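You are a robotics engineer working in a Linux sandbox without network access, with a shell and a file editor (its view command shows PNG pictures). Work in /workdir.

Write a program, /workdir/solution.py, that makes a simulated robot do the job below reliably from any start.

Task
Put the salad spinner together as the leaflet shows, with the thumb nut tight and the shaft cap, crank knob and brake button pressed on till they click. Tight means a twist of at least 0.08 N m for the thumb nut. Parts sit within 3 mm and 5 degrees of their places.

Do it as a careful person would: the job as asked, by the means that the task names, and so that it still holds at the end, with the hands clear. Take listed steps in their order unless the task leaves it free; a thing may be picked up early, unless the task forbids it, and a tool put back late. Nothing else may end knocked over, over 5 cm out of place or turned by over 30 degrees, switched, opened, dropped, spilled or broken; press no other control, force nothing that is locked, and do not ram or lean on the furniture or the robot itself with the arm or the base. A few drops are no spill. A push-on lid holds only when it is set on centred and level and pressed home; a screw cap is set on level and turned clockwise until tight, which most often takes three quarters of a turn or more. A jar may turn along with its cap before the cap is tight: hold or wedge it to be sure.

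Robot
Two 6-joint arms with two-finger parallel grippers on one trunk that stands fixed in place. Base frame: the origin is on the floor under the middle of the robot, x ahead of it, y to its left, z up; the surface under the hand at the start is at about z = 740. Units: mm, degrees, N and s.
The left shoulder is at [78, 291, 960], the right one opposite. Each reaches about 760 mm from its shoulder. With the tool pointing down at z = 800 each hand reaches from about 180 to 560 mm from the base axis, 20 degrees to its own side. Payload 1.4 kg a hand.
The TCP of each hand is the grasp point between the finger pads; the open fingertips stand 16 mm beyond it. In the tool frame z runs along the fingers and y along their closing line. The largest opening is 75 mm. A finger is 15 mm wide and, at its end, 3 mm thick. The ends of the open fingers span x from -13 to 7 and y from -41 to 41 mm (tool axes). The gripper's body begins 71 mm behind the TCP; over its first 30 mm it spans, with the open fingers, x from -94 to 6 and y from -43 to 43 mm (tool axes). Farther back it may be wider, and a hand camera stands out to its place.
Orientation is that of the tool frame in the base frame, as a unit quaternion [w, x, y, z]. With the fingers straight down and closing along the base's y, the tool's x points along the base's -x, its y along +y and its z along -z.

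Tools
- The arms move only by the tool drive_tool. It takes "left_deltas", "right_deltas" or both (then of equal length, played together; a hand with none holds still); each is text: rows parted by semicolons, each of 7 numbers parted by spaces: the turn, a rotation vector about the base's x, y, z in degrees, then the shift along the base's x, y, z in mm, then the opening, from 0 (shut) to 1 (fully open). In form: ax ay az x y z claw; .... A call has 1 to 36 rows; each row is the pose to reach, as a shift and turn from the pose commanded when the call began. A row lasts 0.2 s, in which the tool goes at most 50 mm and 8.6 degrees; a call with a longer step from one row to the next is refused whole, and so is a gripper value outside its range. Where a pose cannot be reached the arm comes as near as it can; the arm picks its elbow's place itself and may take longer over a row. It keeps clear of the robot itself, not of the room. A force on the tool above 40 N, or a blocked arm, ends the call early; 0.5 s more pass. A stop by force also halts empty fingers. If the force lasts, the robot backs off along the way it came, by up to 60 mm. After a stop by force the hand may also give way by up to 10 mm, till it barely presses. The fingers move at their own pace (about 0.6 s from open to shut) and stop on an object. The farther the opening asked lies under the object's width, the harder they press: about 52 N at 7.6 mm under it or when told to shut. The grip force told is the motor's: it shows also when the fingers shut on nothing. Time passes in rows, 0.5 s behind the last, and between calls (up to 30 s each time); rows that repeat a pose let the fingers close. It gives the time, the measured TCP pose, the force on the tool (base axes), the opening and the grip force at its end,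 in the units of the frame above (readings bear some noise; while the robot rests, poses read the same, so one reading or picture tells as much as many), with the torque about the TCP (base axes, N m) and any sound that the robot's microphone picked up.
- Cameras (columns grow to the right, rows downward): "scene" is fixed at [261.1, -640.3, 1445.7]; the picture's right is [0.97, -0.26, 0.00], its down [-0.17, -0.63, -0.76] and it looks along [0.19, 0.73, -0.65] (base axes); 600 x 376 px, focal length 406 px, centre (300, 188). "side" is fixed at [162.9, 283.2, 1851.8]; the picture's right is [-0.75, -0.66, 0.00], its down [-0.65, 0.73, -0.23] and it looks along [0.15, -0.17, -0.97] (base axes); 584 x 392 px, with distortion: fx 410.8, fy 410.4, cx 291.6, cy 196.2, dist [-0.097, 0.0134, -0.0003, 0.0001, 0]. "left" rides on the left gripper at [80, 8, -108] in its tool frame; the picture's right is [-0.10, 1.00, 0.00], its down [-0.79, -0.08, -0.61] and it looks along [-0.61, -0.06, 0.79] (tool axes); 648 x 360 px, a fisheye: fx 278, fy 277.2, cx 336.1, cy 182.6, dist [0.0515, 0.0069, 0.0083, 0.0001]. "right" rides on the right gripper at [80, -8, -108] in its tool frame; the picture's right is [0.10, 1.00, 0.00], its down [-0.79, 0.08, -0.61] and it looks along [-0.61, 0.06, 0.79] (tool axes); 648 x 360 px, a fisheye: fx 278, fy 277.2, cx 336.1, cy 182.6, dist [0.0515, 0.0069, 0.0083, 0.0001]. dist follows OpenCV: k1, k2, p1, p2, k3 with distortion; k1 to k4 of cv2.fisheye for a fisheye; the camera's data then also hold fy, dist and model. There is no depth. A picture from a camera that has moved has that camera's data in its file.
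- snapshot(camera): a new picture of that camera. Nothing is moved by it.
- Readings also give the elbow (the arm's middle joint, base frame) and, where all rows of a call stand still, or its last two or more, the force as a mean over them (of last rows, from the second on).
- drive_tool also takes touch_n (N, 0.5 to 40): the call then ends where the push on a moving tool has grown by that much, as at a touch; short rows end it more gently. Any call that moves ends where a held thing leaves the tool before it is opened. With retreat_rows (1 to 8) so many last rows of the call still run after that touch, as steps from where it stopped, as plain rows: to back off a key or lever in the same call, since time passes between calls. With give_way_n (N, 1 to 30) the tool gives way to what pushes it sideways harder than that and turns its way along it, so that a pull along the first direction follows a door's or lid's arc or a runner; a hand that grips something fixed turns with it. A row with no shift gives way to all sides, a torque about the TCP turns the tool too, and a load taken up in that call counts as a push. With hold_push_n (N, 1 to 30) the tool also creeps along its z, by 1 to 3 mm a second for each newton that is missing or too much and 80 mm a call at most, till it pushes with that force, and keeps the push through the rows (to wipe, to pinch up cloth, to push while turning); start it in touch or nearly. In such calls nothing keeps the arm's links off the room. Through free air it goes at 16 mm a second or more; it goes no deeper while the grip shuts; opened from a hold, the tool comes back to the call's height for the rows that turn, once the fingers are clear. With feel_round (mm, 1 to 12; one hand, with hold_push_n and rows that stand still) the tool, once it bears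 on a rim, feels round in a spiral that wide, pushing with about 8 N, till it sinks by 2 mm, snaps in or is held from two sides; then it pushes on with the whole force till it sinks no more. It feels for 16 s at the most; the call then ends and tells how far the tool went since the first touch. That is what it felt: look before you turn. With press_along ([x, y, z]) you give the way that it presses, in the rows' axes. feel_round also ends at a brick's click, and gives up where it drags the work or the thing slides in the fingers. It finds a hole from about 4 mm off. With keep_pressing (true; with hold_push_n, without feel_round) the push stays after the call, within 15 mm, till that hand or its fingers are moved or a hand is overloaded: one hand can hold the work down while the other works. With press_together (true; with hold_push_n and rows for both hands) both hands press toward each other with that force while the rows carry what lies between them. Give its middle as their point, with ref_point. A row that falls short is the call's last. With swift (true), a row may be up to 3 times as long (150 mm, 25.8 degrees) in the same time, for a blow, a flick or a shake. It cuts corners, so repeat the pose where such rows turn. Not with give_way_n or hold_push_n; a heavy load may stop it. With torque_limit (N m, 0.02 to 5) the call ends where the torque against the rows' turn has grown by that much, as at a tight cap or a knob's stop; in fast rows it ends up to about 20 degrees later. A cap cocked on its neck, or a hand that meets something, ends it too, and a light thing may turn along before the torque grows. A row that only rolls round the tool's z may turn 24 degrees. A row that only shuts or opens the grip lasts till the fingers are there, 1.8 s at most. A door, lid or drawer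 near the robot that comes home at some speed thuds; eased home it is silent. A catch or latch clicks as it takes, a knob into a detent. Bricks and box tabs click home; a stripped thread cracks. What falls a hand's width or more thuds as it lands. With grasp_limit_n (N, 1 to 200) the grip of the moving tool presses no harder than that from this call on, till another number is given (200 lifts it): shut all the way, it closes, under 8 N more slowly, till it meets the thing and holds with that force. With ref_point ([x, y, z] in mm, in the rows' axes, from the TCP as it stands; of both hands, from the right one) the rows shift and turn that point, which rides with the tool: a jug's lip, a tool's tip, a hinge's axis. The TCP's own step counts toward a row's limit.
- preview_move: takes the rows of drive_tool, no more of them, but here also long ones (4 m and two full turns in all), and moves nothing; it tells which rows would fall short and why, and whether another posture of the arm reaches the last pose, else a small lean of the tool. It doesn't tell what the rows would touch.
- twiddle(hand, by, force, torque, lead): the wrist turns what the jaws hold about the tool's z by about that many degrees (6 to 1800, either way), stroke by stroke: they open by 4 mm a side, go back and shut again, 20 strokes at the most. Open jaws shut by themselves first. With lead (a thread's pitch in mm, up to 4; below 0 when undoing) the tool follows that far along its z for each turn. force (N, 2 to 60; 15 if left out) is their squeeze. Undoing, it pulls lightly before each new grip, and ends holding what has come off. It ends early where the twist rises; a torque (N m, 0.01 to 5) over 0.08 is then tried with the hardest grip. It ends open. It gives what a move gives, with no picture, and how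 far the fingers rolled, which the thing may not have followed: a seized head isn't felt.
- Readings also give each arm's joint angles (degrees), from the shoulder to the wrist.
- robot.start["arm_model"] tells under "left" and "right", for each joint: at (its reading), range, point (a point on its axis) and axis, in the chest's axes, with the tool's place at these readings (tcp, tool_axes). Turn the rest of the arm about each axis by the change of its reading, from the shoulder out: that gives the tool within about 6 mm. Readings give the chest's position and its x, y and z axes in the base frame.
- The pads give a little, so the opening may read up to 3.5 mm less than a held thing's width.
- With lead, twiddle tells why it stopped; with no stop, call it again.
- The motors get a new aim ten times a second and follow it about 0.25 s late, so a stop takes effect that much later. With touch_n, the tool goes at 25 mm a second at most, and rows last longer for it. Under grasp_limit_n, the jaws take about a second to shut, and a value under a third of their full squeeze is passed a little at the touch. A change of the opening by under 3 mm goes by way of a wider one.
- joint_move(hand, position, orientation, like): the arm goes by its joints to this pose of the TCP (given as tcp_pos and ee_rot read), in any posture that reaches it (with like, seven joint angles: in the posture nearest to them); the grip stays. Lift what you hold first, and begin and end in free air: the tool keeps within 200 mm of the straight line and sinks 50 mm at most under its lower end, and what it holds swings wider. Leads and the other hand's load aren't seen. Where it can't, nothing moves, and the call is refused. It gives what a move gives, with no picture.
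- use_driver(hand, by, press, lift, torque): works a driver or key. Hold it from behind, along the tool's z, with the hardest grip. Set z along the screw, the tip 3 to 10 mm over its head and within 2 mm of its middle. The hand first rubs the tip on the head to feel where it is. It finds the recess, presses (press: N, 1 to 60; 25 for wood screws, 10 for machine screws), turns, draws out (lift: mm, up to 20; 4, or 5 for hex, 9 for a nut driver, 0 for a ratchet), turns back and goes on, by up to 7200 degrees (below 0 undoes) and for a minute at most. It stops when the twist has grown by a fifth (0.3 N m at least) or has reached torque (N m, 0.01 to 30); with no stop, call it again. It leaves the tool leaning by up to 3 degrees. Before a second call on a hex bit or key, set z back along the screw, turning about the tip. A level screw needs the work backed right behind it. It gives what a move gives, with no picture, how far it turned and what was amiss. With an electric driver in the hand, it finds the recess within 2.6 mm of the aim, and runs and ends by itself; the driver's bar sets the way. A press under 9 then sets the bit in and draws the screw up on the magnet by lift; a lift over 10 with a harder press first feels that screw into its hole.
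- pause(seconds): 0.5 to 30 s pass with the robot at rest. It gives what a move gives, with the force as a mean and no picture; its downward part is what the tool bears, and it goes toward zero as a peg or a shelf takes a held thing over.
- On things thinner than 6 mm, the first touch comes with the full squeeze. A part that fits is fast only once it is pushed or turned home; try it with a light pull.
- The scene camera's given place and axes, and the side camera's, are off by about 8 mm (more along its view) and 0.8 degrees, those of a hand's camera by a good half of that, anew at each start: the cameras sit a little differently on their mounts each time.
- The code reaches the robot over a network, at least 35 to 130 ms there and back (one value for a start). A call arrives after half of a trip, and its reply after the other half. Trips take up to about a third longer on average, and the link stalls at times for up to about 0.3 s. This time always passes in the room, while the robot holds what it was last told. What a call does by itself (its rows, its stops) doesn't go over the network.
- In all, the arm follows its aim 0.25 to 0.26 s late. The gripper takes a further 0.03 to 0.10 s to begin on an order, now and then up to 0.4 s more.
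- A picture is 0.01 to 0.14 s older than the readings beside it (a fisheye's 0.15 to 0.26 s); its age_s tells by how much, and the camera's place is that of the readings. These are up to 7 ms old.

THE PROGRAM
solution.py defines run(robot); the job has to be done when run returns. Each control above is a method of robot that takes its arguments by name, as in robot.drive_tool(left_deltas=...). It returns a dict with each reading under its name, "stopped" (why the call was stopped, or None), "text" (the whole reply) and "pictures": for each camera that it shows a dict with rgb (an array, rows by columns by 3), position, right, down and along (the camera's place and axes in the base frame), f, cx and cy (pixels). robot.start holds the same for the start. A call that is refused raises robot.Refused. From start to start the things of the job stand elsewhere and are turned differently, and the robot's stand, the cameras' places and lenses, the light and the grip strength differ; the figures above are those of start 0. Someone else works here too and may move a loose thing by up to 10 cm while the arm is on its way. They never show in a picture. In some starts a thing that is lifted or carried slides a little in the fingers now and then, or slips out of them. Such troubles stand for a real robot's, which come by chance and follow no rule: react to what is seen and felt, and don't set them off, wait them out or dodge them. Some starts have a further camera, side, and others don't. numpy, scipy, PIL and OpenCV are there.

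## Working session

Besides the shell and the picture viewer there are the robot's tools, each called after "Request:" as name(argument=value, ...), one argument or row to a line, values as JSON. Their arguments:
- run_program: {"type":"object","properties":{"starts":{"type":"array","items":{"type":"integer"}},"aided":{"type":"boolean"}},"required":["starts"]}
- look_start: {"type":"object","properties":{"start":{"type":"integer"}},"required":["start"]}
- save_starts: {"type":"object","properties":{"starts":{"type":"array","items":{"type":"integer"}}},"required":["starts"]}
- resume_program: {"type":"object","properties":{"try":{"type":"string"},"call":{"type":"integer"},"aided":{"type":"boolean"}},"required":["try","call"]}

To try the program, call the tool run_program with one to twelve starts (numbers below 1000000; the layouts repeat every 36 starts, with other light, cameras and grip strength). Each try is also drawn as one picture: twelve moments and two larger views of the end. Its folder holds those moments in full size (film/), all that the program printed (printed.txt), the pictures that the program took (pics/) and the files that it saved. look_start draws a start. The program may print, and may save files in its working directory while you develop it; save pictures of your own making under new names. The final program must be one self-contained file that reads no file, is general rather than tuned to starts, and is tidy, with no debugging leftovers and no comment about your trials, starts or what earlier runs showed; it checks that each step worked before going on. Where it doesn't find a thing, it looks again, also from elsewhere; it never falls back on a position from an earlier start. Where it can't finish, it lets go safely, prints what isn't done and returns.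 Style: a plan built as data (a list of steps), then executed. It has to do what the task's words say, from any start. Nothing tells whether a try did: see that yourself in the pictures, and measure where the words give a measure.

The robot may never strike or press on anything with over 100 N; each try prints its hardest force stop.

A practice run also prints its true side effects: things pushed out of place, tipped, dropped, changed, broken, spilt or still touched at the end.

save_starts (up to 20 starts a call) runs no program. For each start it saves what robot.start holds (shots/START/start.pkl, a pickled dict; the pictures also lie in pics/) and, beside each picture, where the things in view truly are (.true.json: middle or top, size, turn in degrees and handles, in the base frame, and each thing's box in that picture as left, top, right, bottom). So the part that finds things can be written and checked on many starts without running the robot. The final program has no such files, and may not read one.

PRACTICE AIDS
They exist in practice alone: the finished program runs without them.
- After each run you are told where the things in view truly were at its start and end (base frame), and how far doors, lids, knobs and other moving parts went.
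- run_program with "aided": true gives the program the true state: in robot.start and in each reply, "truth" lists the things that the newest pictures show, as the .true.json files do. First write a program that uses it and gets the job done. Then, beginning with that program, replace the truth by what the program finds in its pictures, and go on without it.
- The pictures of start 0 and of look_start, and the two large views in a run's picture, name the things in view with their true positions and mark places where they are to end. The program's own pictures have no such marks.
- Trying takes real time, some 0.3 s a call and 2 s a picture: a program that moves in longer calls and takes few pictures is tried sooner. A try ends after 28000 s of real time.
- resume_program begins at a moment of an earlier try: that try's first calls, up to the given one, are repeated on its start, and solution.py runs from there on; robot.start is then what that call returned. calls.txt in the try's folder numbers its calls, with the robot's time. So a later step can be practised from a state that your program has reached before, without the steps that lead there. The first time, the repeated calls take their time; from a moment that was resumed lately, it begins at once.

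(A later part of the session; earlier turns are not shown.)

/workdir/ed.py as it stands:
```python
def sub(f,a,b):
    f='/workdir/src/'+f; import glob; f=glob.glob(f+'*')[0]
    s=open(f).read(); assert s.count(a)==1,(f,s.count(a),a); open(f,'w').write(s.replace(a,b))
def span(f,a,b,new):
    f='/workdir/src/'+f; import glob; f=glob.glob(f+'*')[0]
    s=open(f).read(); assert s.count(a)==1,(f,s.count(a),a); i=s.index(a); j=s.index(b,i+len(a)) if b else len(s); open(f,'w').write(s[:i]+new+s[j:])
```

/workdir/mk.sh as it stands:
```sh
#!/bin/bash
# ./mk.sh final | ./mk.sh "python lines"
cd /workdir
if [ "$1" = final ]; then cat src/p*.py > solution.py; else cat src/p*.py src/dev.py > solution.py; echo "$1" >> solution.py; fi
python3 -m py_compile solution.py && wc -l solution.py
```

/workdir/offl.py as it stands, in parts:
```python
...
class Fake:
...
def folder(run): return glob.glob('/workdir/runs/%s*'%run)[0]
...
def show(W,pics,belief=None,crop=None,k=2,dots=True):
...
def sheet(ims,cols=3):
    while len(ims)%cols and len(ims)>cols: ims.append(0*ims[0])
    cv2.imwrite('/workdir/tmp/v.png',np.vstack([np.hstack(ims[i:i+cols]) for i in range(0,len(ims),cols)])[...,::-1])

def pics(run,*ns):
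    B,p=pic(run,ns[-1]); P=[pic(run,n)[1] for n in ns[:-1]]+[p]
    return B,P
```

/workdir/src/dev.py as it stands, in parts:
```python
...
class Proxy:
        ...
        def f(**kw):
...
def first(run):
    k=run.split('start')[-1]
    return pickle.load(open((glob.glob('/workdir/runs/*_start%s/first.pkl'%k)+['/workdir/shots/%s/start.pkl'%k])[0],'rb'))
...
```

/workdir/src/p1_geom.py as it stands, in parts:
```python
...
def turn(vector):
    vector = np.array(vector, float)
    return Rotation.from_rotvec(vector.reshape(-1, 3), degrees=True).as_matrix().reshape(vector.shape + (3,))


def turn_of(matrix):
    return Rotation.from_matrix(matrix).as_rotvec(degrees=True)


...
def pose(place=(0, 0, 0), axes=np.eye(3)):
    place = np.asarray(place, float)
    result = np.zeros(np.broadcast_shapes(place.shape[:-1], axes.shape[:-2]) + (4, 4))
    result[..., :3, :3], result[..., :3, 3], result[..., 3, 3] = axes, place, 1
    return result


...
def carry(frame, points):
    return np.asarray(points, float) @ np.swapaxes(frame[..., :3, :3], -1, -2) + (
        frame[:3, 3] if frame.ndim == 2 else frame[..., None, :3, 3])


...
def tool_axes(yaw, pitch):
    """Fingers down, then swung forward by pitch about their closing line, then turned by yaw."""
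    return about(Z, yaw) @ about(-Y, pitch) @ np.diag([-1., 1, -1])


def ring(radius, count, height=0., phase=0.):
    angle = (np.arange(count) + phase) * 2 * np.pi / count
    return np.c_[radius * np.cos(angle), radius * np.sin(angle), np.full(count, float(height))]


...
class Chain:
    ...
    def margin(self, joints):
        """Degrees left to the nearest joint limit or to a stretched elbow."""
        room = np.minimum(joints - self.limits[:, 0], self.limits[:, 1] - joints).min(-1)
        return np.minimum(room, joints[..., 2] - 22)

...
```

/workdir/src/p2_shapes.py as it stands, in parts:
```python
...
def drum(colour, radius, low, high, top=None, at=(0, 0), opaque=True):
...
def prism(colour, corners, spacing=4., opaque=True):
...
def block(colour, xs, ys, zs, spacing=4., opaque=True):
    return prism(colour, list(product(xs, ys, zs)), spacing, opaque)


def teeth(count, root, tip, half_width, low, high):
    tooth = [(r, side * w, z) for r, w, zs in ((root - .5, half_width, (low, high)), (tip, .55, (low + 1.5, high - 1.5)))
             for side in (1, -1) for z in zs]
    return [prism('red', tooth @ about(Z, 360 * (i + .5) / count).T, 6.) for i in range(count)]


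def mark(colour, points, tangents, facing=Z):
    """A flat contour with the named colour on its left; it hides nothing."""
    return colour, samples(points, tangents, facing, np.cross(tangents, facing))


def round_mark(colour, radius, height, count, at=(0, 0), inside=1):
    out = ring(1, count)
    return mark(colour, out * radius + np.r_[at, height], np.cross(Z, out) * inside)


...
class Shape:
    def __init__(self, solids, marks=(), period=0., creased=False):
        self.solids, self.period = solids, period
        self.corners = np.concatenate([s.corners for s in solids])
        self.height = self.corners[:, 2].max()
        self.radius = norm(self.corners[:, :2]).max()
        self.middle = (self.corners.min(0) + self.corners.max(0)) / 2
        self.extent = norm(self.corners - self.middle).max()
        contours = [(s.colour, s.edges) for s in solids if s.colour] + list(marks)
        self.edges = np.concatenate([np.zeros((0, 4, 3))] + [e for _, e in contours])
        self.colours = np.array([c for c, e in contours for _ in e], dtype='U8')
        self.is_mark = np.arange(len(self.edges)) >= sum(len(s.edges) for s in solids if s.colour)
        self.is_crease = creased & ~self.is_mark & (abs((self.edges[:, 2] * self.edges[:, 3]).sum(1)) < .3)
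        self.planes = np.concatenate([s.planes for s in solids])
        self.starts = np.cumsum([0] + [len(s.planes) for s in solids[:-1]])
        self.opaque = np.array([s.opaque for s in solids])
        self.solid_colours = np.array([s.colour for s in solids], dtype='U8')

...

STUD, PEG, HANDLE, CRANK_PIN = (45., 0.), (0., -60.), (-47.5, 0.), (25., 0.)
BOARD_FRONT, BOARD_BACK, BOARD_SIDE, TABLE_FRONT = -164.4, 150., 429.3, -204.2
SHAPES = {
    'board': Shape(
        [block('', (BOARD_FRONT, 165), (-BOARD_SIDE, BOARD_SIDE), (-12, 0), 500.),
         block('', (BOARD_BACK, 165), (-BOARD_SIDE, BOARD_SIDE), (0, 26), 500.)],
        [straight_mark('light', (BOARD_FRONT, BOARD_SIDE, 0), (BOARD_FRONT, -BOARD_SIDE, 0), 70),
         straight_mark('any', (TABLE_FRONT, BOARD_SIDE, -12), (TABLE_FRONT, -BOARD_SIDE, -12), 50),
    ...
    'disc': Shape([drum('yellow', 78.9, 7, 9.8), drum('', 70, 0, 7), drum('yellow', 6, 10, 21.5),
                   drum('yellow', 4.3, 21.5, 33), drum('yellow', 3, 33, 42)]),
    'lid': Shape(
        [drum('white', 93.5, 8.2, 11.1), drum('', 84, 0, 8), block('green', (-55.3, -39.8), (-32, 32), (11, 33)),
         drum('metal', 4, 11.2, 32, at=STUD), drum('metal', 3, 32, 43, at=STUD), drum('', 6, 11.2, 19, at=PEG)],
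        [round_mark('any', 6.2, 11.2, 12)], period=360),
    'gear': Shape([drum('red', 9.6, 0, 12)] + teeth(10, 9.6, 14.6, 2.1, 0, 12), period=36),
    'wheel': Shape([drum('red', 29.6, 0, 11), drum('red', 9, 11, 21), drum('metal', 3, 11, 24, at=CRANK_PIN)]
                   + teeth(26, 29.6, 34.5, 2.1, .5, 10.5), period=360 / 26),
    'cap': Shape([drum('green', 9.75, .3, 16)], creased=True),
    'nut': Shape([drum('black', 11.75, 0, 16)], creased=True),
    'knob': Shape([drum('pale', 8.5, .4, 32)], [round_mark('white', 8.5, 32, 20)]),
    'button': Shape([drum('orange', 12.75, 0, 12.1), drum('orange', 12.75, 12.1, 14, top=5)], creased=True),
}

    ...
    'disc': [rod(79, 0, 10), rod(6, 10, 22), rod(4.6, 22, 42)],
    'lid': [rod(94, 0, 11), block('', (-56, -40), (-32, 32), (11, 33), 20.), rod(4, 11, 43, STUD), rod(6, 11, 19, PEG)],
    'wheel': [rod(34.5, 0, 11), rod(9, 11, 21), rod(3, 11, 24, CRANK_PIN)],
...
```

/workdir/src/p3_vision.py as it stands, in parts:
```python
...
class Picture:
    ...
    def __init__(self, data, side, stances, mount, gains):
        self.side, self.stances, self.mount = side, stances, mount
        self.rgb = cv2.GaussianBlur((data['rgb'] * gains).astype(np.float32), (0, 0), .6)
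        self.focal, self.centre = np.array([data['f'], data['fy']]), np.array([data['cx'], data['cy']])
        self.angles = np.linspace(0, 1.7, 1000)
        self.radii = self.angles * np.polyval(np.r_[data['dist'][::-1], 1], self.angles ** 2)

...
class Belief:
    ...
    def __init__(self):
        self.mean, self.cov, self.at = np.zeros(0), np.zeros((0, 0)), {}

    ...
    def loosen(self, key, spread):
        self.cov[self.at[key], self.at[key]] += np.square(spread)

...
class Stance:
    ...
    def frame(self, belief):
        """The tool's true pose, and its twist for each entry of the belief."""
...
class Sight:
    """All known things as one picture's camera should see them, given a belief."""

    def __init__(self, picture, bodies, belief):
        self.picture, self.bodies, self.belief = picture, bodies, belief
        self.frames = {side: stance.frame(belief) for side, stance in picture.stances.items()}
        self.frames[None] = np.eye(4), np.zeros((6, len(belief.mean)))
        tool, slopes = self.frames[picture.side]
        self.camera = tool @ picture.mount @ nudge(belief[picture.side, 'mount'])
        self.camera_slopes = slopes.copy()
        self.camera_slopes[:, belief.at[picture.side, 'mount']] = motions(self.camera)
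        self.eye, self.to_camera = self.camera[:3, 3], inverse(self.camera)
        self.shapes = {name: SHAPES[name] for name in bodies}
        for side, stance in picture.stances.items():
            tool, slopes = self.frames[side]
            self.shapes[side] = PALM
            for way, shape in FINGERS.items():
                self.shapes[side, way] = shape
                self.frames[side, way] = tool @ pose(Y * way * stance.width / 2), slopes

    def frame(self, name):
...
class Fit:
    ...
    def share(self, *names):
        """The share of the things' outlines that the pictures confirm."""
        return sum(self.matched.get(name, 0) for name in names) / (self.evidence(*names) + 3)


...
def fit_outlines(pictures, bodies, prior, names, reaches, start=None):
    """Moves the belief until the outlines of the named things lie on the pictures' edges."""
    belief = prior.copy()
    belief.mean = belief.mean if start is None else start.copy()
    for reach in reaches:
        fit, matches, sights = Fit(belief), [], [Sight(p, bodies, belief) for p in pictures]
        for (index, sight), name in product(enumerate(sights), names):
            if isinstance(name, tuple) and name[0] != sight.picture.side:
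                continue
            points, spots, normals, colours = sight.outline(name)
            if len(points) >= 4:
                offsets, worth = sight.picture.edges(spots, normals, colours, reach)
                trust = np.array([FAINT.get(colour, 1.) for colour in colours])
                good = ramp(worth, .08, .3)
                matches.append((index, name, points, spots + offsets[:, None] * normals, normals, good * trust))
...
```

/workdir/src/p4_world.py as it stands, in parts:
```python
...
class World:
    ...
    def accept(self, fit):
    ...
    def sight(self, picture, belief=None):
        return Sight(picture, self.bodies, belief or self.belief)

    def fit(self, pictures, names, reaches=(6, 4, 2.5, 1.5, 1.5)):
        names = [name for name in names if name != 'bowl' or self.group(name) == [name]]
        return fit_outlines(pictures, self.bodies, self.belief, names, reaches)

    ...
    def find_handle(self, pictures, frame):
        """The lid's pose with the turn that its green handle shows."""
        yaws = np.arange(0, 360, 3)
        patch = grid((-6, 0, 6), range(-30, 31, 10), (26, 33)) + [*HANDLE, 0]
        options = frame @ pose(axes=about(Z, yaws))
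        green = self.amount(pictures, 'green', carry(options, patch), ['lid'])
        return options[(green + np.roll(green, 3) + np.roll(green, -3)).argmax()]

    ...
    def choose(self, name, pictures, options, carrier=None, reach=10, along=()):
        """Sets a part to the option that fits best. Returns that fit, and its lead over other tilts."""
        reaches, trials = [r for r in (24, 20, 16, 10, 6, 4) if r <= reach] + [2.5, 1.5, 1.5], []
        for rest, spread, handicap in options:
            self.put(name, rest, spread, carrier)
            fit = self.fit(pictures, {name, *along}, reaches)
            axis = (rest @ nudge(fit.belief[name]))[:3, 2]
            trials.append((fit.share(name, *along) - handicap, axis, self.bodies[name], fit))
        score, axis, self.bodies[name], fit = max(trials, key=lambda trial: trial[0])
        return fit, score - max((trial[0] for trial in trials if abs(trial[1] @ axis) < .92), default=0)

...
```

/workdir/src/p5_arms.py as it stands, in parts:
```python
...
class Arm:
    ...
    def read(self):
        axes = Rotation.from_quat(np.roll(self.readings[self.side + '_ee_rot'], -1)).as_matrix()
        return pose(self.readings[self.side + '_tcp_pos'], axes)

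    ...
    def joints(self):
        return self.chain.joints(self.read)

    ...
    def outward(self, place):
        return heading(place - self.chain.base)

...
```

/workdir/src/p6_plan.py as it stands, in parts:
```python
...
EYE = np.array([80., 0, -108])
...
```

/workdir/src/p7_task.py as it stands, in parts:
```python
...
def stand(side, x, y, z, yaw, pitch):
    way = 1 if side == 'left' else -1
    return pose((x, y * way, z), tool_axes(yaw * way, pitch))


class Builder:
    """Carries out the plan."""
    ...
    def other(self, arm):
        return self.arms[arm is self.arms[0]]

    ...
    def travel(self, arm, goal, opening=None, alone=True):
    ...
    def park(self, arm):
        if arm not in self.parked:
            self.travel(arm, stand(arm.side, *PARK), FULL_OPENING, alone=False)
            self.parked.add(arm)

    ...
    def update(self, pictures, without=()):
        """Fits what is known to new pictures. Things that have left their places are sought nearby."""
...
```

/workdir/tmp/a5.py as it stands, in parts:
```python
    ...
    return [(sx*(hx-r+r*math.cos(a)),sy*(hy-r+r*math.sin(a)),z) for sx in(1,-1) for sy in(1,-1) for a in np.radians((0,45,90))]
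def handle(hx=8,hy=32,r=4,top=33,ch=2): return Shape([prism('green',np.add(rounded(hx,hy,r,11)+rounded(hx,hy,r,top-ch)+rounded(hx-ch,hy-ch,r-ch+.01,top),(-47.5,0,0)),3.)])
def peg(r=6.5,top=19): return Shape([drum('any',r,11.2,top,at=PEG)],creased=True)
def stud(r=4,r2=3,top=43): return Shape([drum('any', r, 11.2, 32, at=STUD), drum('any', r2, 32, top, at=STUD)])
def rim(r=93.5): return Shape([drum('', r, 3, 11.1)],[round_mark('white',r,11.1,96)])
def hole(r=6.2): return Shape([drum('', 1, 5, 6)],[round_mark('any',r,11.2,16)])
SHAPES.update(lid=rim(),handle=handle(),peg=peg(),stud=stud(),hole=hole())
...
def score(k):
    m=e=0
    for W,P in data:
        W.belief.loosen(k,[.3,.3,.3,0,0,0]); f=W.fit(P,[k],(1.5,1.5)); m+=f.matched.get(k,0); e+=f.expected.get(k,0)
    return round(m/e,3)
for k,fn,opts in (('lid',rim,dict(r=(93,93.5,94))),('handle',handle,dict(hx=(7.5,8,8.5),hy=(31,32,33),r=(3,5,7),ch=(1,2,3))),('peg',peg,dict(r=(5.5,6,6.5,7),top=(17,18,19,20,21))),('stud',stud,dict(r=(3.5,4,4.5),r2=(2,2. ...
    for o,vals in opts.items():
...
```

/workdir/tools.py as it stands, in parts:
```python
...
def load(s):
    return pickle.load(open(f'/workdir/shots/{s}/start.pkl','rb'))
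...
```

```bash
cd /workdir && python3 - <<'E'
s=open('tmp/a5.py').read()
s=s.replace("def handle(hx=8,hy=32,r=4,top=33,ch=2)","def handle(hx=8,hy=33,r=4,top=35,ch=2.5)").replace("(-47.5,0,0)","(-46.2,0,0)").replace("def peg(r=6.5,top=19)","STUD=(46.3,0)\ndef peg(r=6,top=18.6)").replace("r2=3,top=43","r2=2.5,top=42.5").replace("hole(r=6.2)","hole(r=6.8)")
s=s[:s.index("for k,fn,opts")]+'''
def shaft(r=4.3,r2=2.2,top=41.5,mid=33): return Shape([drum('any', 6, 10, 21.5),drum('any', r, 21.5, mid), drum('any', r2, mid, top)])
SHAPES['disc']=shaft()
for k,fn,opts in (('handle',handle,dict(hy=(32,33,34),top=(34,35,36))),('hole',hole,dict(r=(6.5,7,7.5))),('disc',shaft,dict(r=(3.9,4.3,4.7),r2=(1.8,2.2,2.6,3),top=(40,41,42,43),mid=(32,33,34,35)))):
    for o,vals in opts.items():
        out=[]
        for v in vals: SHAPES[k]=fn(**{o:v}); out.append((v,float(score(k))))
        print(k,o,out)
    SHAPES[k]=fn()
def wheel(plate=29.6,top=11,hub=9,hubtop=21,hole=4.2,pin=3,pintop=24,at=25):
    return Shape([drum('red', 29.6, 0, 11), drum('red', 9, 11, 21), drum('metal', pin, 11, pintop, at=(at,0))]+ teeth(26, 29.6, 34.5, 2.1, .5, 10.5),
       [round_mark('crease',plate,top,48),round_mark('crease',hub,hubtop,18),round_mark('crease',hole,hubtop,10)], period=360 / 26)
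def gear(plate=9.6,hole=4.5,top=12):
    return Shape([drum('red', 9.6, 0, 12)] + teeth(10, 9.6, 14.6, 2.1, 0, 12),[round_mark('crease',plate,top,20),round_mark('crease',hole,top,10)], period=36)
old=data
for k,fn,more,opts in (('wheel',wheel,((263,),(274,275),(279,280),(288,289),(315,316),(321,)),dict(plate=(29,29.6,30.2),top=(10,11,12),hub=(8.5,9,9.5),hubtop=(20,21,22),hole=(3.7,4.2,4.7))),('gear',gear,((121,),(150,),(162,163),(166,),(173,174),(198,199)),dict(plate=(9,9.6,10.2),hole=(4,4.5,5),top=(11,12,13)))):
    data=[]; SHAPES[k]=fn()
    for ns in more:
        B,P=pics('023',*ns); W=B.world; W.belief.loosen(k,[1,1,1,1,1,2]); f=W.fit(P,[k],(2.5,2.5,1.5,1.5)); print(ns,round(f.share(k),2),end=' '); W.accept(f); data.append((W,P))
    for o,vals in opts.items():
        out=[]
        for v in vals: SHAPES[k]=fn(**{o:v}); out.append((v,float(score(k))))
        print(k,o,out)
    SHAPES[k]=fn()
    if k=='wheel': ims=[show(W,P[:1],crop=W.sight(P[0]).frame(k)[0][:3,3]+[0,0,10],k=5)[0] for W,P in (data[0],data[3],data[5])]
    else: ims+=[show(W,P[:1],crop=W.sight(P[0]).frame(k)[0][:3,3]+[0,0,6],k=7)[0] for W,P in (data[0],data[3],data[4])]
sheet(ims)
'''
open('tmp/a5.py','w').write(s)
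E
python3 tmp/a5.py
```

```text
(198, 199) 0.87 handle 0.80 [1. 1. 1.] peg 0.58 [-1.  -0.7 -0.8] stud 0.63 [-0.1  0.  -1.3] hole 0.00 [0. 0. 0.]
(132, 133) 0.87 handle 0.78 [0.9 1.  0.6] peg 0.59 [0.2 0.2 0.2] stud 0.42 [ 2.   0.  -0.1] hole 0.71 [ 0.4 -0.2  0. ]
(97, 98) 0.77 handle 0.67 [ 0.7 -1.5  0.7] peg 0.37 [0.9 0.2 0. ] stud 0.36 [ 1.6 -0.   0.3] hole 0.71 [-0.   0.1  0. ]
(103, 104) 0.71 handle 0.78 [ 0.8 -1.2  0.6] peg 0.20 [ 2.9 -1.8 -0.7] stud 0.63 [-0.   0.  -0.6] hole 0.73 [-0.1 -0.   0. ]
(111, 112) 0.77 handle 0.73 [0.7 0.1 0.5] peg 0.29 [1.8 2.6 1.5] stud 0.45 [1.3 0.  0.6] hole 0.61 [-0. -0.  0.]
(162, 163) 0.76 handle 0.74 [-0.3  0.   0.3] peg 0.65 [-0.4 -0.6  1.4] stud 0.57 [-0.5 -0.   0. ] hole 0.53 [-0.   0.6  0. ]
(173, 174) 0.75 handle 0.80 [1.1 1.1 0.5] peg 0.69 [-0.6 -0.1 -1.4] stud 0.37 [-0.1 -0.  -0.9] hole 0.25 [ 1.8 -1.5  0. ]
(274, 275) 0.7 handle 0.88 [-0.5  1.1  0.9] peg 0.51 [-0.3  0.6  0.9] stud 0.00 [0. 0. 0.] hole 0.44 [-0.4 -0.1  0. ]
(315, 316) 0.7 handle 0.88 [0.5 0.7 0.2] peg 0.49 [-0.8 -0.9 -0.8] stud 0.55 [ 5.4  0.  -1.7] hole 0.00 [0. 0. 0.]
(330, 331) 0.73 handle 0.89 [0.6 0.5 0.2] peg 0.51 [ 0.1 -0.4 -1.1] stud 0.48 [ 0.9 -0.  -1.7] hole 0.00 [0. 0. 0.]
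(339, 340) 0.77 handle 0.87 [0.5 0.4 0.2] peg 0.57 [-0.3 -0.6 -1.5] stud 0.31 [4.8 0.  0.8] hole 0.24 [ 0.1 -1.1  0. ]
handle hy [(32, 0.902), (33, 0.929), (34, 0.907)]
handle top [(34, 0.885), (35, 0.935), (36, 0.933)]
hole r [(6.5, 0.825), (7, 0.786), (7.5, 0.628)]
disc r [(3.9, 0.42), (4.3, 0.402), (4.7, 0.428)]
disc r2 [(1.8, 0.418), (2.2, 0.399), (2.6, 0.428), (3, 0.481)]
disc top [(40, 0.438), (41, 0.425), (42, 0.444), (43, 0.428)]
disc mid [(32, 0.543), (33, 0.474), (34, 0.385), (35, 0.382)]
(263,) 0.69 (274, 275) 0.7 (279, 280) 0.7 (288, 289) 0.68 (315, 316) 0.55 (321,) 0.33 wheel plate [(29, 0.611), (29.6, 0.667), (30.2, 0.653)]
wheel top [(10, 0.606), (11, 0.669), (12, 0.593)]
wheel hub [(8.5, 0.655), (9, 0.669), (9.5, 0.662)]
wheel hubtop [(20, 0.616), (21, 0.669), (22, 0.616)]
wheel hole [(3.7, 0.655), (4.2, 0.669), (4.7, 0.657)]
(121,) 0.76 (150,) 0.76 (162, 163) 0.73 (166,) 0.75 (173, 174) 0.6 (198, 199) 0.51 gear plate [(9, 0.689), (9.6, 0.748), (10.2, 0.663)]
gear hole [(4, 0.739), (4.5, 0.748), (5, 0.705)]
gear top [(11, 0.664), (12, 0.75), (13, 0.633)]
```

View /workdir/tmp/v.png

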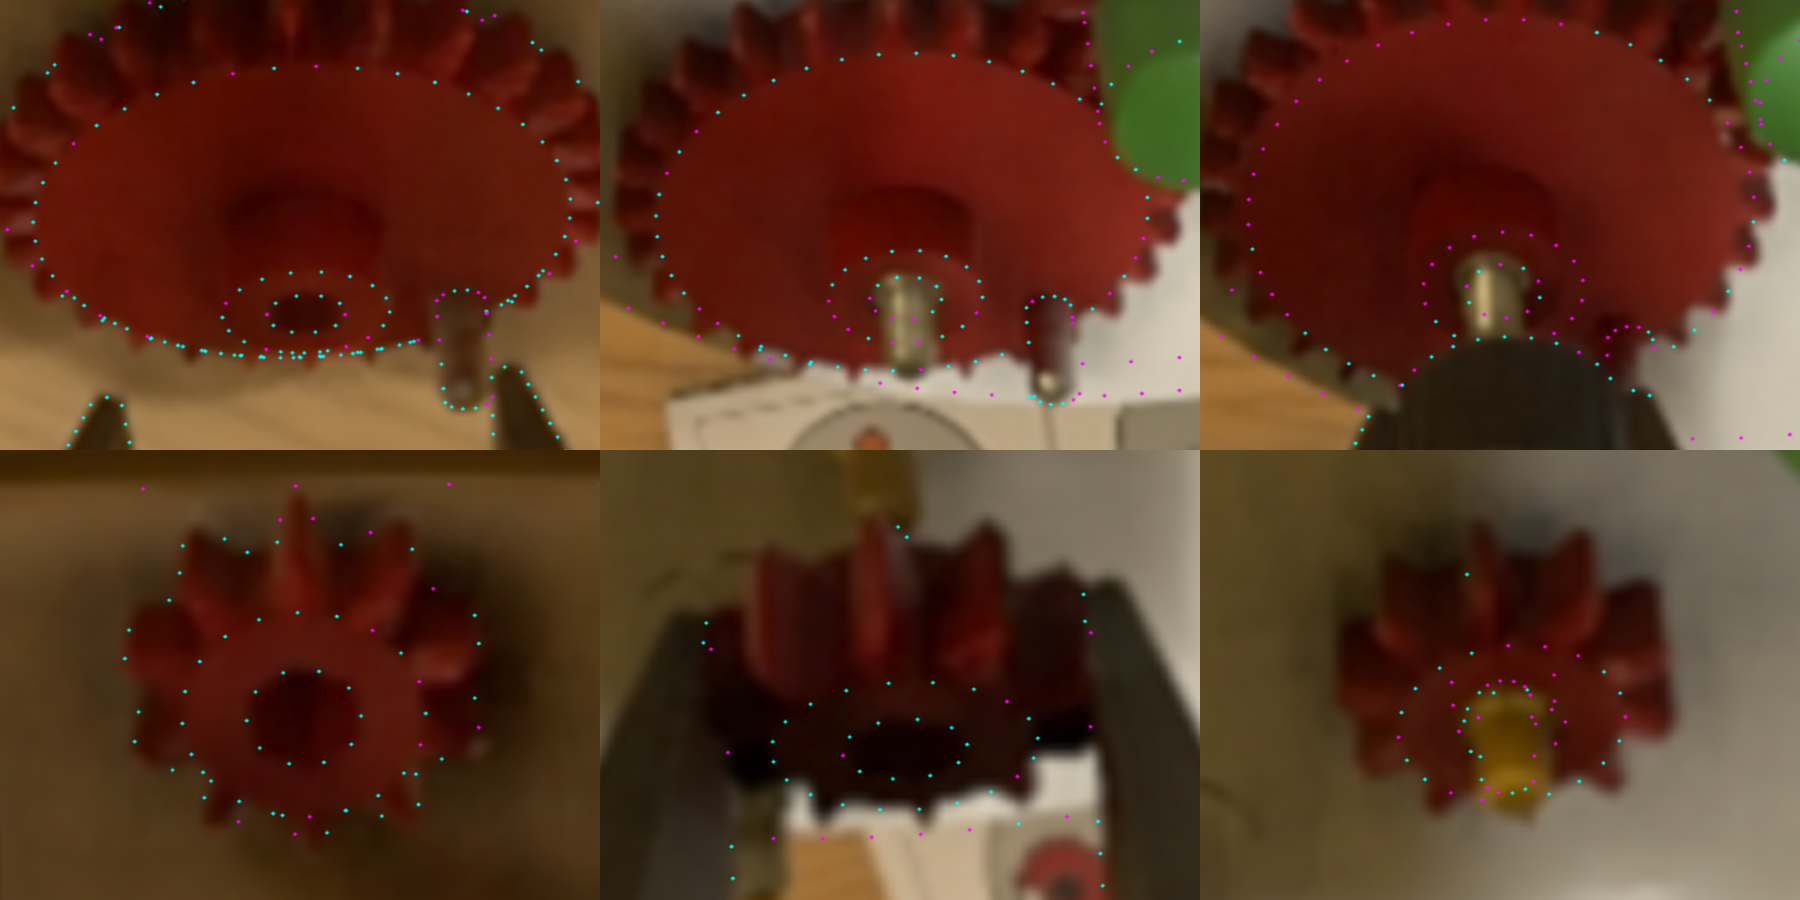

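```bash
cd /workdir && python3 - <<'E'
exec(open('/workdir/ed.py').read())
sub('p2','''        contours = [(s.colour, s.edges) for s in solids if s.colour] + list(marks)
''','''        outlines = [(s.colour, s.edges) for s in solids if s.colour not in ('', 'plain')]
        contours = outlines + list(marks)
''')
sub('p2',">= sum(len(s.edges) for s in solids if s.colour)",">= sum(len(edges) for _, edges in outlines)")
sub('p2',"(45., 0.), (0., -60.), (-47.5, 0.), (25., 0.)","(46.3, 0.), (0., -60.), (-45.9, 0.), (25., 0.)")
sub('p2','''def mark(colour''','''def handle():
    def level(height, inset):
        return [(HANDLE[0] + way * (4 + x), side * (29.2 + y), height) for way, side in product((1, -1), repeat=2)
                for x, y, _ in ring(4 - inset, 8)[:3]]
    return prism('green', level(11, 0) + level(32.8, 0) + level(35.3, 2.5), 3.)


def mark(colour''')
span('p2',"    'lid': Shape(","    'cap': Shape(","""    'lid': Shape(
        [drum('plain', 93.5, 3, 11.1), handle(), drum('metal', 4, 11.2, 32, at=STUD),
         drum('metal', 2.6, 32, 42.5, at=STUD), drum('metal', 6, 11.2, 18.5, at=PEG)],
        [round_mark('white', 93.5, 11.1, 96), round_mark('any', 6.6, 11.2, 12)], period=360),
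    'gear': Shape([drum('red', 9.6, 0, 12)] + teeth(10, 9.6, 14.6, 2.1, 0, 12),
                  [round_mark('crease', radius, height, int(2 * radius), facing=facing)
                   for radius in (4.4, 9.6) for height, facing in ((0, -Z), (12, Z))], period=36),
    'wheel': Shape([drum('red', 29.6, 0, 11), drum('red', 9, 11, 21), drum('metal', 3, 11, 24, at=CRANK_PIN)]
                   + teeth(26, 29.6, 34.5, 2.1, .5, 10.5),
                   [round_mark('crease', radius, height, int(8 + radius))
                    for radius, height in ((29.7, 11), (9, 21), (4.2, 21))], period=360 / 26),
""")
sub('p2','''def round_mark(colour, radius, height, count, at=(0, 0), inside=1):
    out = ring(1, count)
    return mark(colour, out * radius + np.r_[at, height], np.cross(Z, out) * inside)''','''def round_mark(colour, radius, height, count, inside=1, facing=Z):
    out = ring(1, count)
    return mark(colour, out * radius + Z * height, np.cross(facing, out) * inside, facing)''')
sub('p2',"drum('yellow', 4.3, 21.5, 33), drum('yellow', 3, 33, 42)]),","drum('metal', 4.3, 21.5, 32), drum('metal', 3, 32, 42)]),")
sub('p2',"""creased=True),
}
""","""creased=True),
}
TOOTHLESS = {'gear': Shape([drum('red', 13, .5, 11.5)]), 'wheel': Shape([drum('red', 33, 1, 10), drum('red', 9, 10, 21)])}
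""")
sub('p2',"block('', (-56, -40), (-32, 32), (11, 33), 20.)","block('', (-54, -38), (-33, 33), (11, 35), 20.)")
sub('p3',"def __init__(self, picture, bodies, belief):","def __init__(self, picture, bodies, belief, rough=False):")
sub('p3',"self.shapes = {name: SHAPES[name] for name in bodies}","self.shapes = {name: TOOTHLESS[name] if rough and name in TOOTHLESS else SHAPES[name] for name in bodies}")
sub('p3',"[Sight(p, bodies, belief) for p in pictures]\n        for (index","[Sight(p, bodies, belief, reach > 3) for p in pictures]\n        for (index")
sub('p4',"(26, 33)) + [*HANDLE, 0]","(26, 35)) + [*HANDLE, 0]")
sub('p4',"[r for r in (24, 20, 16, 10, 6, 4) if r <= reach] + [2.5, 1.5, 1.5]","[r for r in (24, 20, 16, 10, 8, 6, 4) if r <= reach] + [2.5, 2, 1.5, 1.5]")
E
cat > tmp/probe.py <<'E'
def probe(robot):
    B=Builder(robot); rng=np.random.default_rng(0); out=[]
    def rows(a,tools):
        o=a.read; r=np.c_[turn_of(tools[:,:3,:3]@o[:3,:3].T),tools[:,:3,3]-o[:3,3],np.ones(len(tools))]
        return ';'.join(' '.join('%.2f'%v for v in x) for x in r)
    def test(a,lo,hi,count,tag):
        k=0
        while k<count:
            p=rng.uniform(lo,hi); T=pose(p,tool_axes(a.outward(p)+rng.uniform(-90,90),rng.uniform(-15,48))); q=a.chain.joints(T)
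            if a.chain.margin(q)<3: continue
            k+=1
            try: t=robot.preview_move(**{a.side+'_deltas':rows(a,T[None])})['text']
            except robot.Refused as e: t='REF '+str(e)
            out.append((tag,a.side,q,T,B.other(a).joints,t))
    l,r=B.arms
    B.park(r); test(l,(150,-150,770),(360,560,1000),330,'body')
    B.travel(r,stand('right',480,-60,880,20,20),alone=False); test(l,(300,-40,850),(600,320,1020),170,'arm')
    B.travel(r,stand('right',430,-100,880,80,10),alone=False); test(l,(300,-40,850),(600,320,1020),130,'arm')
    pickle.dump(out,open('probe.pkl','wb')); print(out[0][-1])
EXPERIMENT=probe
E
./mk.sh "$(cat tmp/probe.py)"
```

```text
2092 solution.py
```

Request:
run_program(
  starts=[0],
  aided=true,
)

```text
start 0: the program ran to its end; ended at 80 s after 505 calls; force stops 0; side effects: none; picture: runs/024_start0/film.png
truly, at the start (base frame, mm): spinner basket middle [507.0, 367.0, 790.0], turned -90.0 degrees; drive disc middle [327.0, 518.0, 773.0], turned -177.0 degrees; spinner lid middle [482.0, -200.0, 773.0], turned -83.0 degrees; small gear middle [296.0, 314.0, 758.0], turned 37.0 degrees; crank wheel middle [285.0, 71.0, 764.0], turned 42.0 degrees; shaft cap middle [381.0, -3.0, 760.0], turned 55.0 degrees; thumb nut middle [287.0, -163.0, 760.0], turned 10.0 degrees; crank knob middle [477.0, -69.0, 768.0], turned 129.0 degrees; brake button middle [526.0, -7.0, 759.0], turned -41.0 degrees; spinner bowl middle [492.0, 162.0, 799.0], turned -90.0 degrees; spinner board middle [447.0, 162.0, 759.0], turned -90.0 degrees
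truly, at the end (base frame, mm): spinner basket middle [507.0, 367.0, 790.0], turned -90.0 degrees; drive disc middle [327.0, 518.0, 773.0], turned -177.0 degrees; spinner lid middle [482.0, -200.0, 773.0], turned -83.0 degrees; small gear middle [296.0, 314.0, 758.0], turned 37.0 degrees; crank wheel middle [285.0, 71.0, 764.0], turned 42.0 degrees; shaft cap middle [381.0, -3.0, 760.0], turned 55.0 degrees; thumb nut middle [287.0, -163.0, 760.0], turned 10.0 degrees; crank knob middle [477.0, -69.0, 768.0], turned 129.0 degrees; brake button middle [526.0, -7.0, 759.0], turned -41.0 degrees; spinner bowl middle [492.0, 162.0, 799.0], turned -90.0 degrees; spinner board middle [447.0, 162.0, 759.0], turned -90.0 degrees; spinner leaflet middle [785.0, 289.0, 873.0], turned -77.0 degrees
Traceback (most recent call last):
  File "solution.py", line 2067, in run
    try: (EXPERIMENT or final_run)(P)
         ~~~~~~~~~~~~~~~~~~~~~~~~~^^^
  File "solution.py", line 2090, in probe
    B.travel(r,stand('right',430,-100,880,80,10),alone=False); test(l,(300,-40,850),(600,320,1020),130,'arm')
    ~~~~~~~~^^^^^^^^^^^^^^^^^^^^^^^^^^^^^^^^^^^^^^^^^^^^^^^^^
  File "solution.py", line 1503, in travel
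    path = Room(arm, self.other(arm)).route(goal, max(arm.width, opening or 0), load)
  File "solution.py", line 1299, in route
    raise Trouble(f'no free way for the {self.arm.side} arm')
<run_path>.Trouble: no free way for the right arm
calls 505 pics 0 real 157s
```

```bash
cd /workdir && grep reply runs/024_start0/log.txt | sed -E 's/[0-9.]+/N/g' | sort | uniq -c | sort -rn | cut -c1-330 | head -12; cat > tmp/a6.py <<'E'
exec(open('/workdir/offl.py').read())
import re
calls=pickle.load(open(folder('024')+'/calls.pkl','rb')); txt={int(l[1:].split()[0]):l for l in open(folder('024')+'/log.txt') if 'reply' in l}
r=Fake(); r.start=first('024_start0'); B=Builder(r); l,rt=B.arms; out=[]
for n,name,kw,rep in calls:
    if name!='preview_move': l.readings.update(rep); continue
    v=np.array(kw['left_deltas'].split(),float); T=pose(l.read[:3,3]+v[3:6],turn(v[:3])@l.read[:3,:3])
    out.append((T,l.chain.joints(T),rt.joints,txt.get(n,'')))
pickle.dump(out,open('/workdir/tmp/probe.pkl','wb'))
body=[o for o in out[:330]]
bad=np.array(["robot's body" in o[3] for o in body]); print(bad.sum(),len(bad))
for T,q,_,t in body:
    if "robot's body" in t: print(T[:3,3].round(),q.round(),'eye',carry(T,EYE).round(),re.findall(r'short by [0-9.]+',t)[:1])
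E
python3 tmp/a6.py | head -40
```

```text
    374 [N Ns]   reply ['every row is in reach']
     27 [N Ns]   reply ['left hand would fall short: row N (row N: the arm would meet the other arm; short by N mm and N degrees; no clear posture reaches the last pose from here; it does with the tool turned by [-N, -N, N] degrees about the base axes)']
     18 [N Ns]   reply ['left hand would fall short: row N (row N: the arm would meet the other arm; short by N mm and N degrees; no clear posture reaches the last pose from here)']
     17 [N Ns]   reply ["left hand would fall short: row N (row N: the arm would meet the robot's body; short by N mm and N degrees; no clear posture reaches the last pose from here)"]
     15 [N Ns]   reply ['left hand would fall short: row N (row N: the arm would meet the other arm; short by N mm and N degrees; no clear posture reaches the last pose from here; it does with the tool turned by [-N, -N, -N] degrees about the base axes)']
     12 [N Ns]   reply ['left hand would fall short: row N (row N: the arm would meet the other arm; short by N mm and N degrees; no clear posture reaches the last pose from here; it does with the tool turned by [-N, N, -N] degrees about the base axes)']
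      6 [N Ns]   reply ['left hand would fall short: row N (row N: the arm would meet the other arm; short by N mm and N degrees; another posture of the arm reaches the last pose)']
      6 [N Ns]   reply ["left hand would fall short: row N (row N: the arm would meet the robot's body; short by N mm and N degrees; no clear posture reaches the last pose from here; it does with the tool turned by [-N, N, -N] degrees about the base axes)"]
      5 [N Ns]   reply ['left hand would fall short: row N (row N: the arm would meet the other arm; short by N mm and N degrees; no clear posture reaches the last pose from here; it does with the tool turned by [N, -N, N] degrees about the base axes)']
      5 [N Ns]   reply ["left hand would fall short: row N (row N: the arm would meet the robot's body; short by N mm and N degrees; no clear posture reaches the last pose from here; it does with the tool turned by [-N, N, N] degrees about the base axes)"]
      5 [N Ns]   reply ["left hand would fall short: row N (row N: the arm would meet the robot's body; short by N mm and N degrees; another posture of the arm reaches the last pose)"]
      4 [N Ns]   reply ["left hand would fall short: row N (row N: the arm would meet the robot's body; short by N mm and N degrees; no clear posture reaches the last pose from here; it does with the tool turned by [-N, -N, -N] degrees about the base axes)"]
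40 330
[152. 109. 788.] [ 60.  12. 140.  26.  91.  23.] eye [ 85. 160. 893.] ['short by 71.0']
[276. 533. 787.] [-47.  13. 144.  -9.  90.  -0.] eye [192. 442. 836.] ['short by 34.0']
[177. 366. 834.] [-62. -30. 163.  45.  51. -87.] eye [ 60. 423. 867.] ['short by 153.0']
[153. 356. 935.] [-24. -52. 144.  68. 103.  32.] eye [  90.  258. 1002.] ['short by 4.0']
[154. 262. 814.] [-10. -17. 162.  40.  83.  53.] eye [125. 205. 932.] ['short by 78.0']
[188. 381. 790.] [-31.  -8. 160.  19.  88. -12.] eye [ 95. 349. 882.] ['short by 135.0']
[237. 286. 930.] [ 10. -42. 145.  48. 101.  18.] eye [115. 263. 981.] ['short by 15.0']
[212. 258. 803.] [ 18. -11. 157.  33.  78. -85.] eye [235. 356. 891.] ['short by 21.0']
[166. 229. 808.] [ 13.   4. 150.  38.  82.  33.] eye [117. 210. 932.] ['short by 38.0']
[289. 319. 789.] [ -1.  -5. 163.  -8. 100.  16.] eye [172. 277. 840.] ['short by 23.0']
[290. 155. 801.] [ 39.   3. 151.  -0. 108.  31.] eye [165. 161. 850.] ['short by 12.0']
[184. 339. 852.] [  6. -26. 155.  56. 122.  99.] eye [190. 214. 900.] ['short by 39.0']
[176. 288. 832.] [ 13. -10. 151.  43.  91. -14.] eye [112. 320. 946.] ['short by 68.0']
[193. 283. 773.] [ 27.   3. 159.  21.  94. -50.] eye [178. 352. 888.] ['short by 58.0']
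[166. 119. 845.] [ 62. -21. 155.  21.  97.  14.] eye [ 84. 207. 907.] ['short by 37.0']
[151. 323. 946.] [-62. -58. 144.  85.  52. -76.] eye [ 26. 361. 980.] ['short by 81.0']
[150. 299. 839.] [ -7. -26. 157.  48.  90.  16.] eye [ 75. 268. 946.] ['short by 64.0']
[208. 351. 895.] [-22. -43. 152.  46.  84. -12.] eye [ 90. 334. 957.] ['short by 74.0']
[153. -35. 838.] [ 79.  12. 127.  16. 107.  33.] eye [ 62.  48. 892.] ['short by 68.0']
[153. 438. 884.] [-58. -35. 151.  42.  85. -12.] eye [ 70. 357. 952.] ['short by 131.0']
[159. -16. 791.] [ 69.  17. 134.   5.  75. -31.] eye [185. 102. 848.] ['short by 109.0']
[172. 252. 792.] [ -7. -17. 168.  32.  55. -95.] eye [167. 380. 834.] ['short by 73.0']
[284. 447. 836.] [-32. -14. 161.  -9.  94.   4.] eye [179. 368. 862.] ['short by 4.0']
[150. 482. 847.] [-50. -38. 168.  11. 113.  26.] eye [138. 350. 869.] ['short by 142.0']
[163. 237. 821.] [ 60. -50. 172.  41. 123.  60.] eye [ 35. 226. 860.] ['short by 44.0']
[167. 176. 841.] [ 46. -16. 150.  47.  72. -92.] eye [249. 248. 920.] ['short by 41.0']
[161.   8. 789.] [ 81.  31. 113.  40.  96. -53.] eye [207.  56. 906.] ['short by 105.0']
[179. 424. 846.] [-49.   8. 132.  52.  89.   7.] eye [148. 376. 968.] ['short by 55.0']
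[ 178. -147.  864.] [ 75.  38.  80.  44.  86. -11.] eye [172. -37. 941.] ['short by 34.0']
[210. 421. 813.] [-44. -18. 162.  12.  79. -24.] eye [ 96. 385. 874.] ['short by 146.0']
[160. 316. 773.] [ 26.   4. 163.  22. 100. -45.] eye [143. 366. 896.] ['short by 93.0']
[152. 547. 804.] [-79.   4. 147.  12.  64. -53.] eye [ 36. 502. 856.] ['short by 262.0']
[245. 300. 772.] [ 27.   1. 170.  -6. 133.  68.] eye [155. 202. 790.] ['short by 63.0']
[ 174. -126.  850.] [ 75.  40.  80.  53. 103.  60.] eye [  72. -100.  934.] ['short by 18.0']
[212. 165. 803.] [ 40.  -8. 157.  12.  83. -17.] eye [153. 261. 875.] ['short by 21.0']
[173. -27. 864.] [ 76.  28.  97.  56.  90. -41.] eye [209.  43. 973.] ['short by 23.0']
[197. 495. 950.] [-60. -41. 147.  29.  79. -10.] eye [104. 400. 967.] ['short by 86.0']
[219. 272. 817.] [ 12.  -1. 146.  34.  90.  -6.] eye [142. 296. 924.] ['short by 15.0']
[208. 429. 843.] [-56. -34. 166.  16.  63. -35.] eye [ 81. 399. 872.] ['short by 157.0']
```

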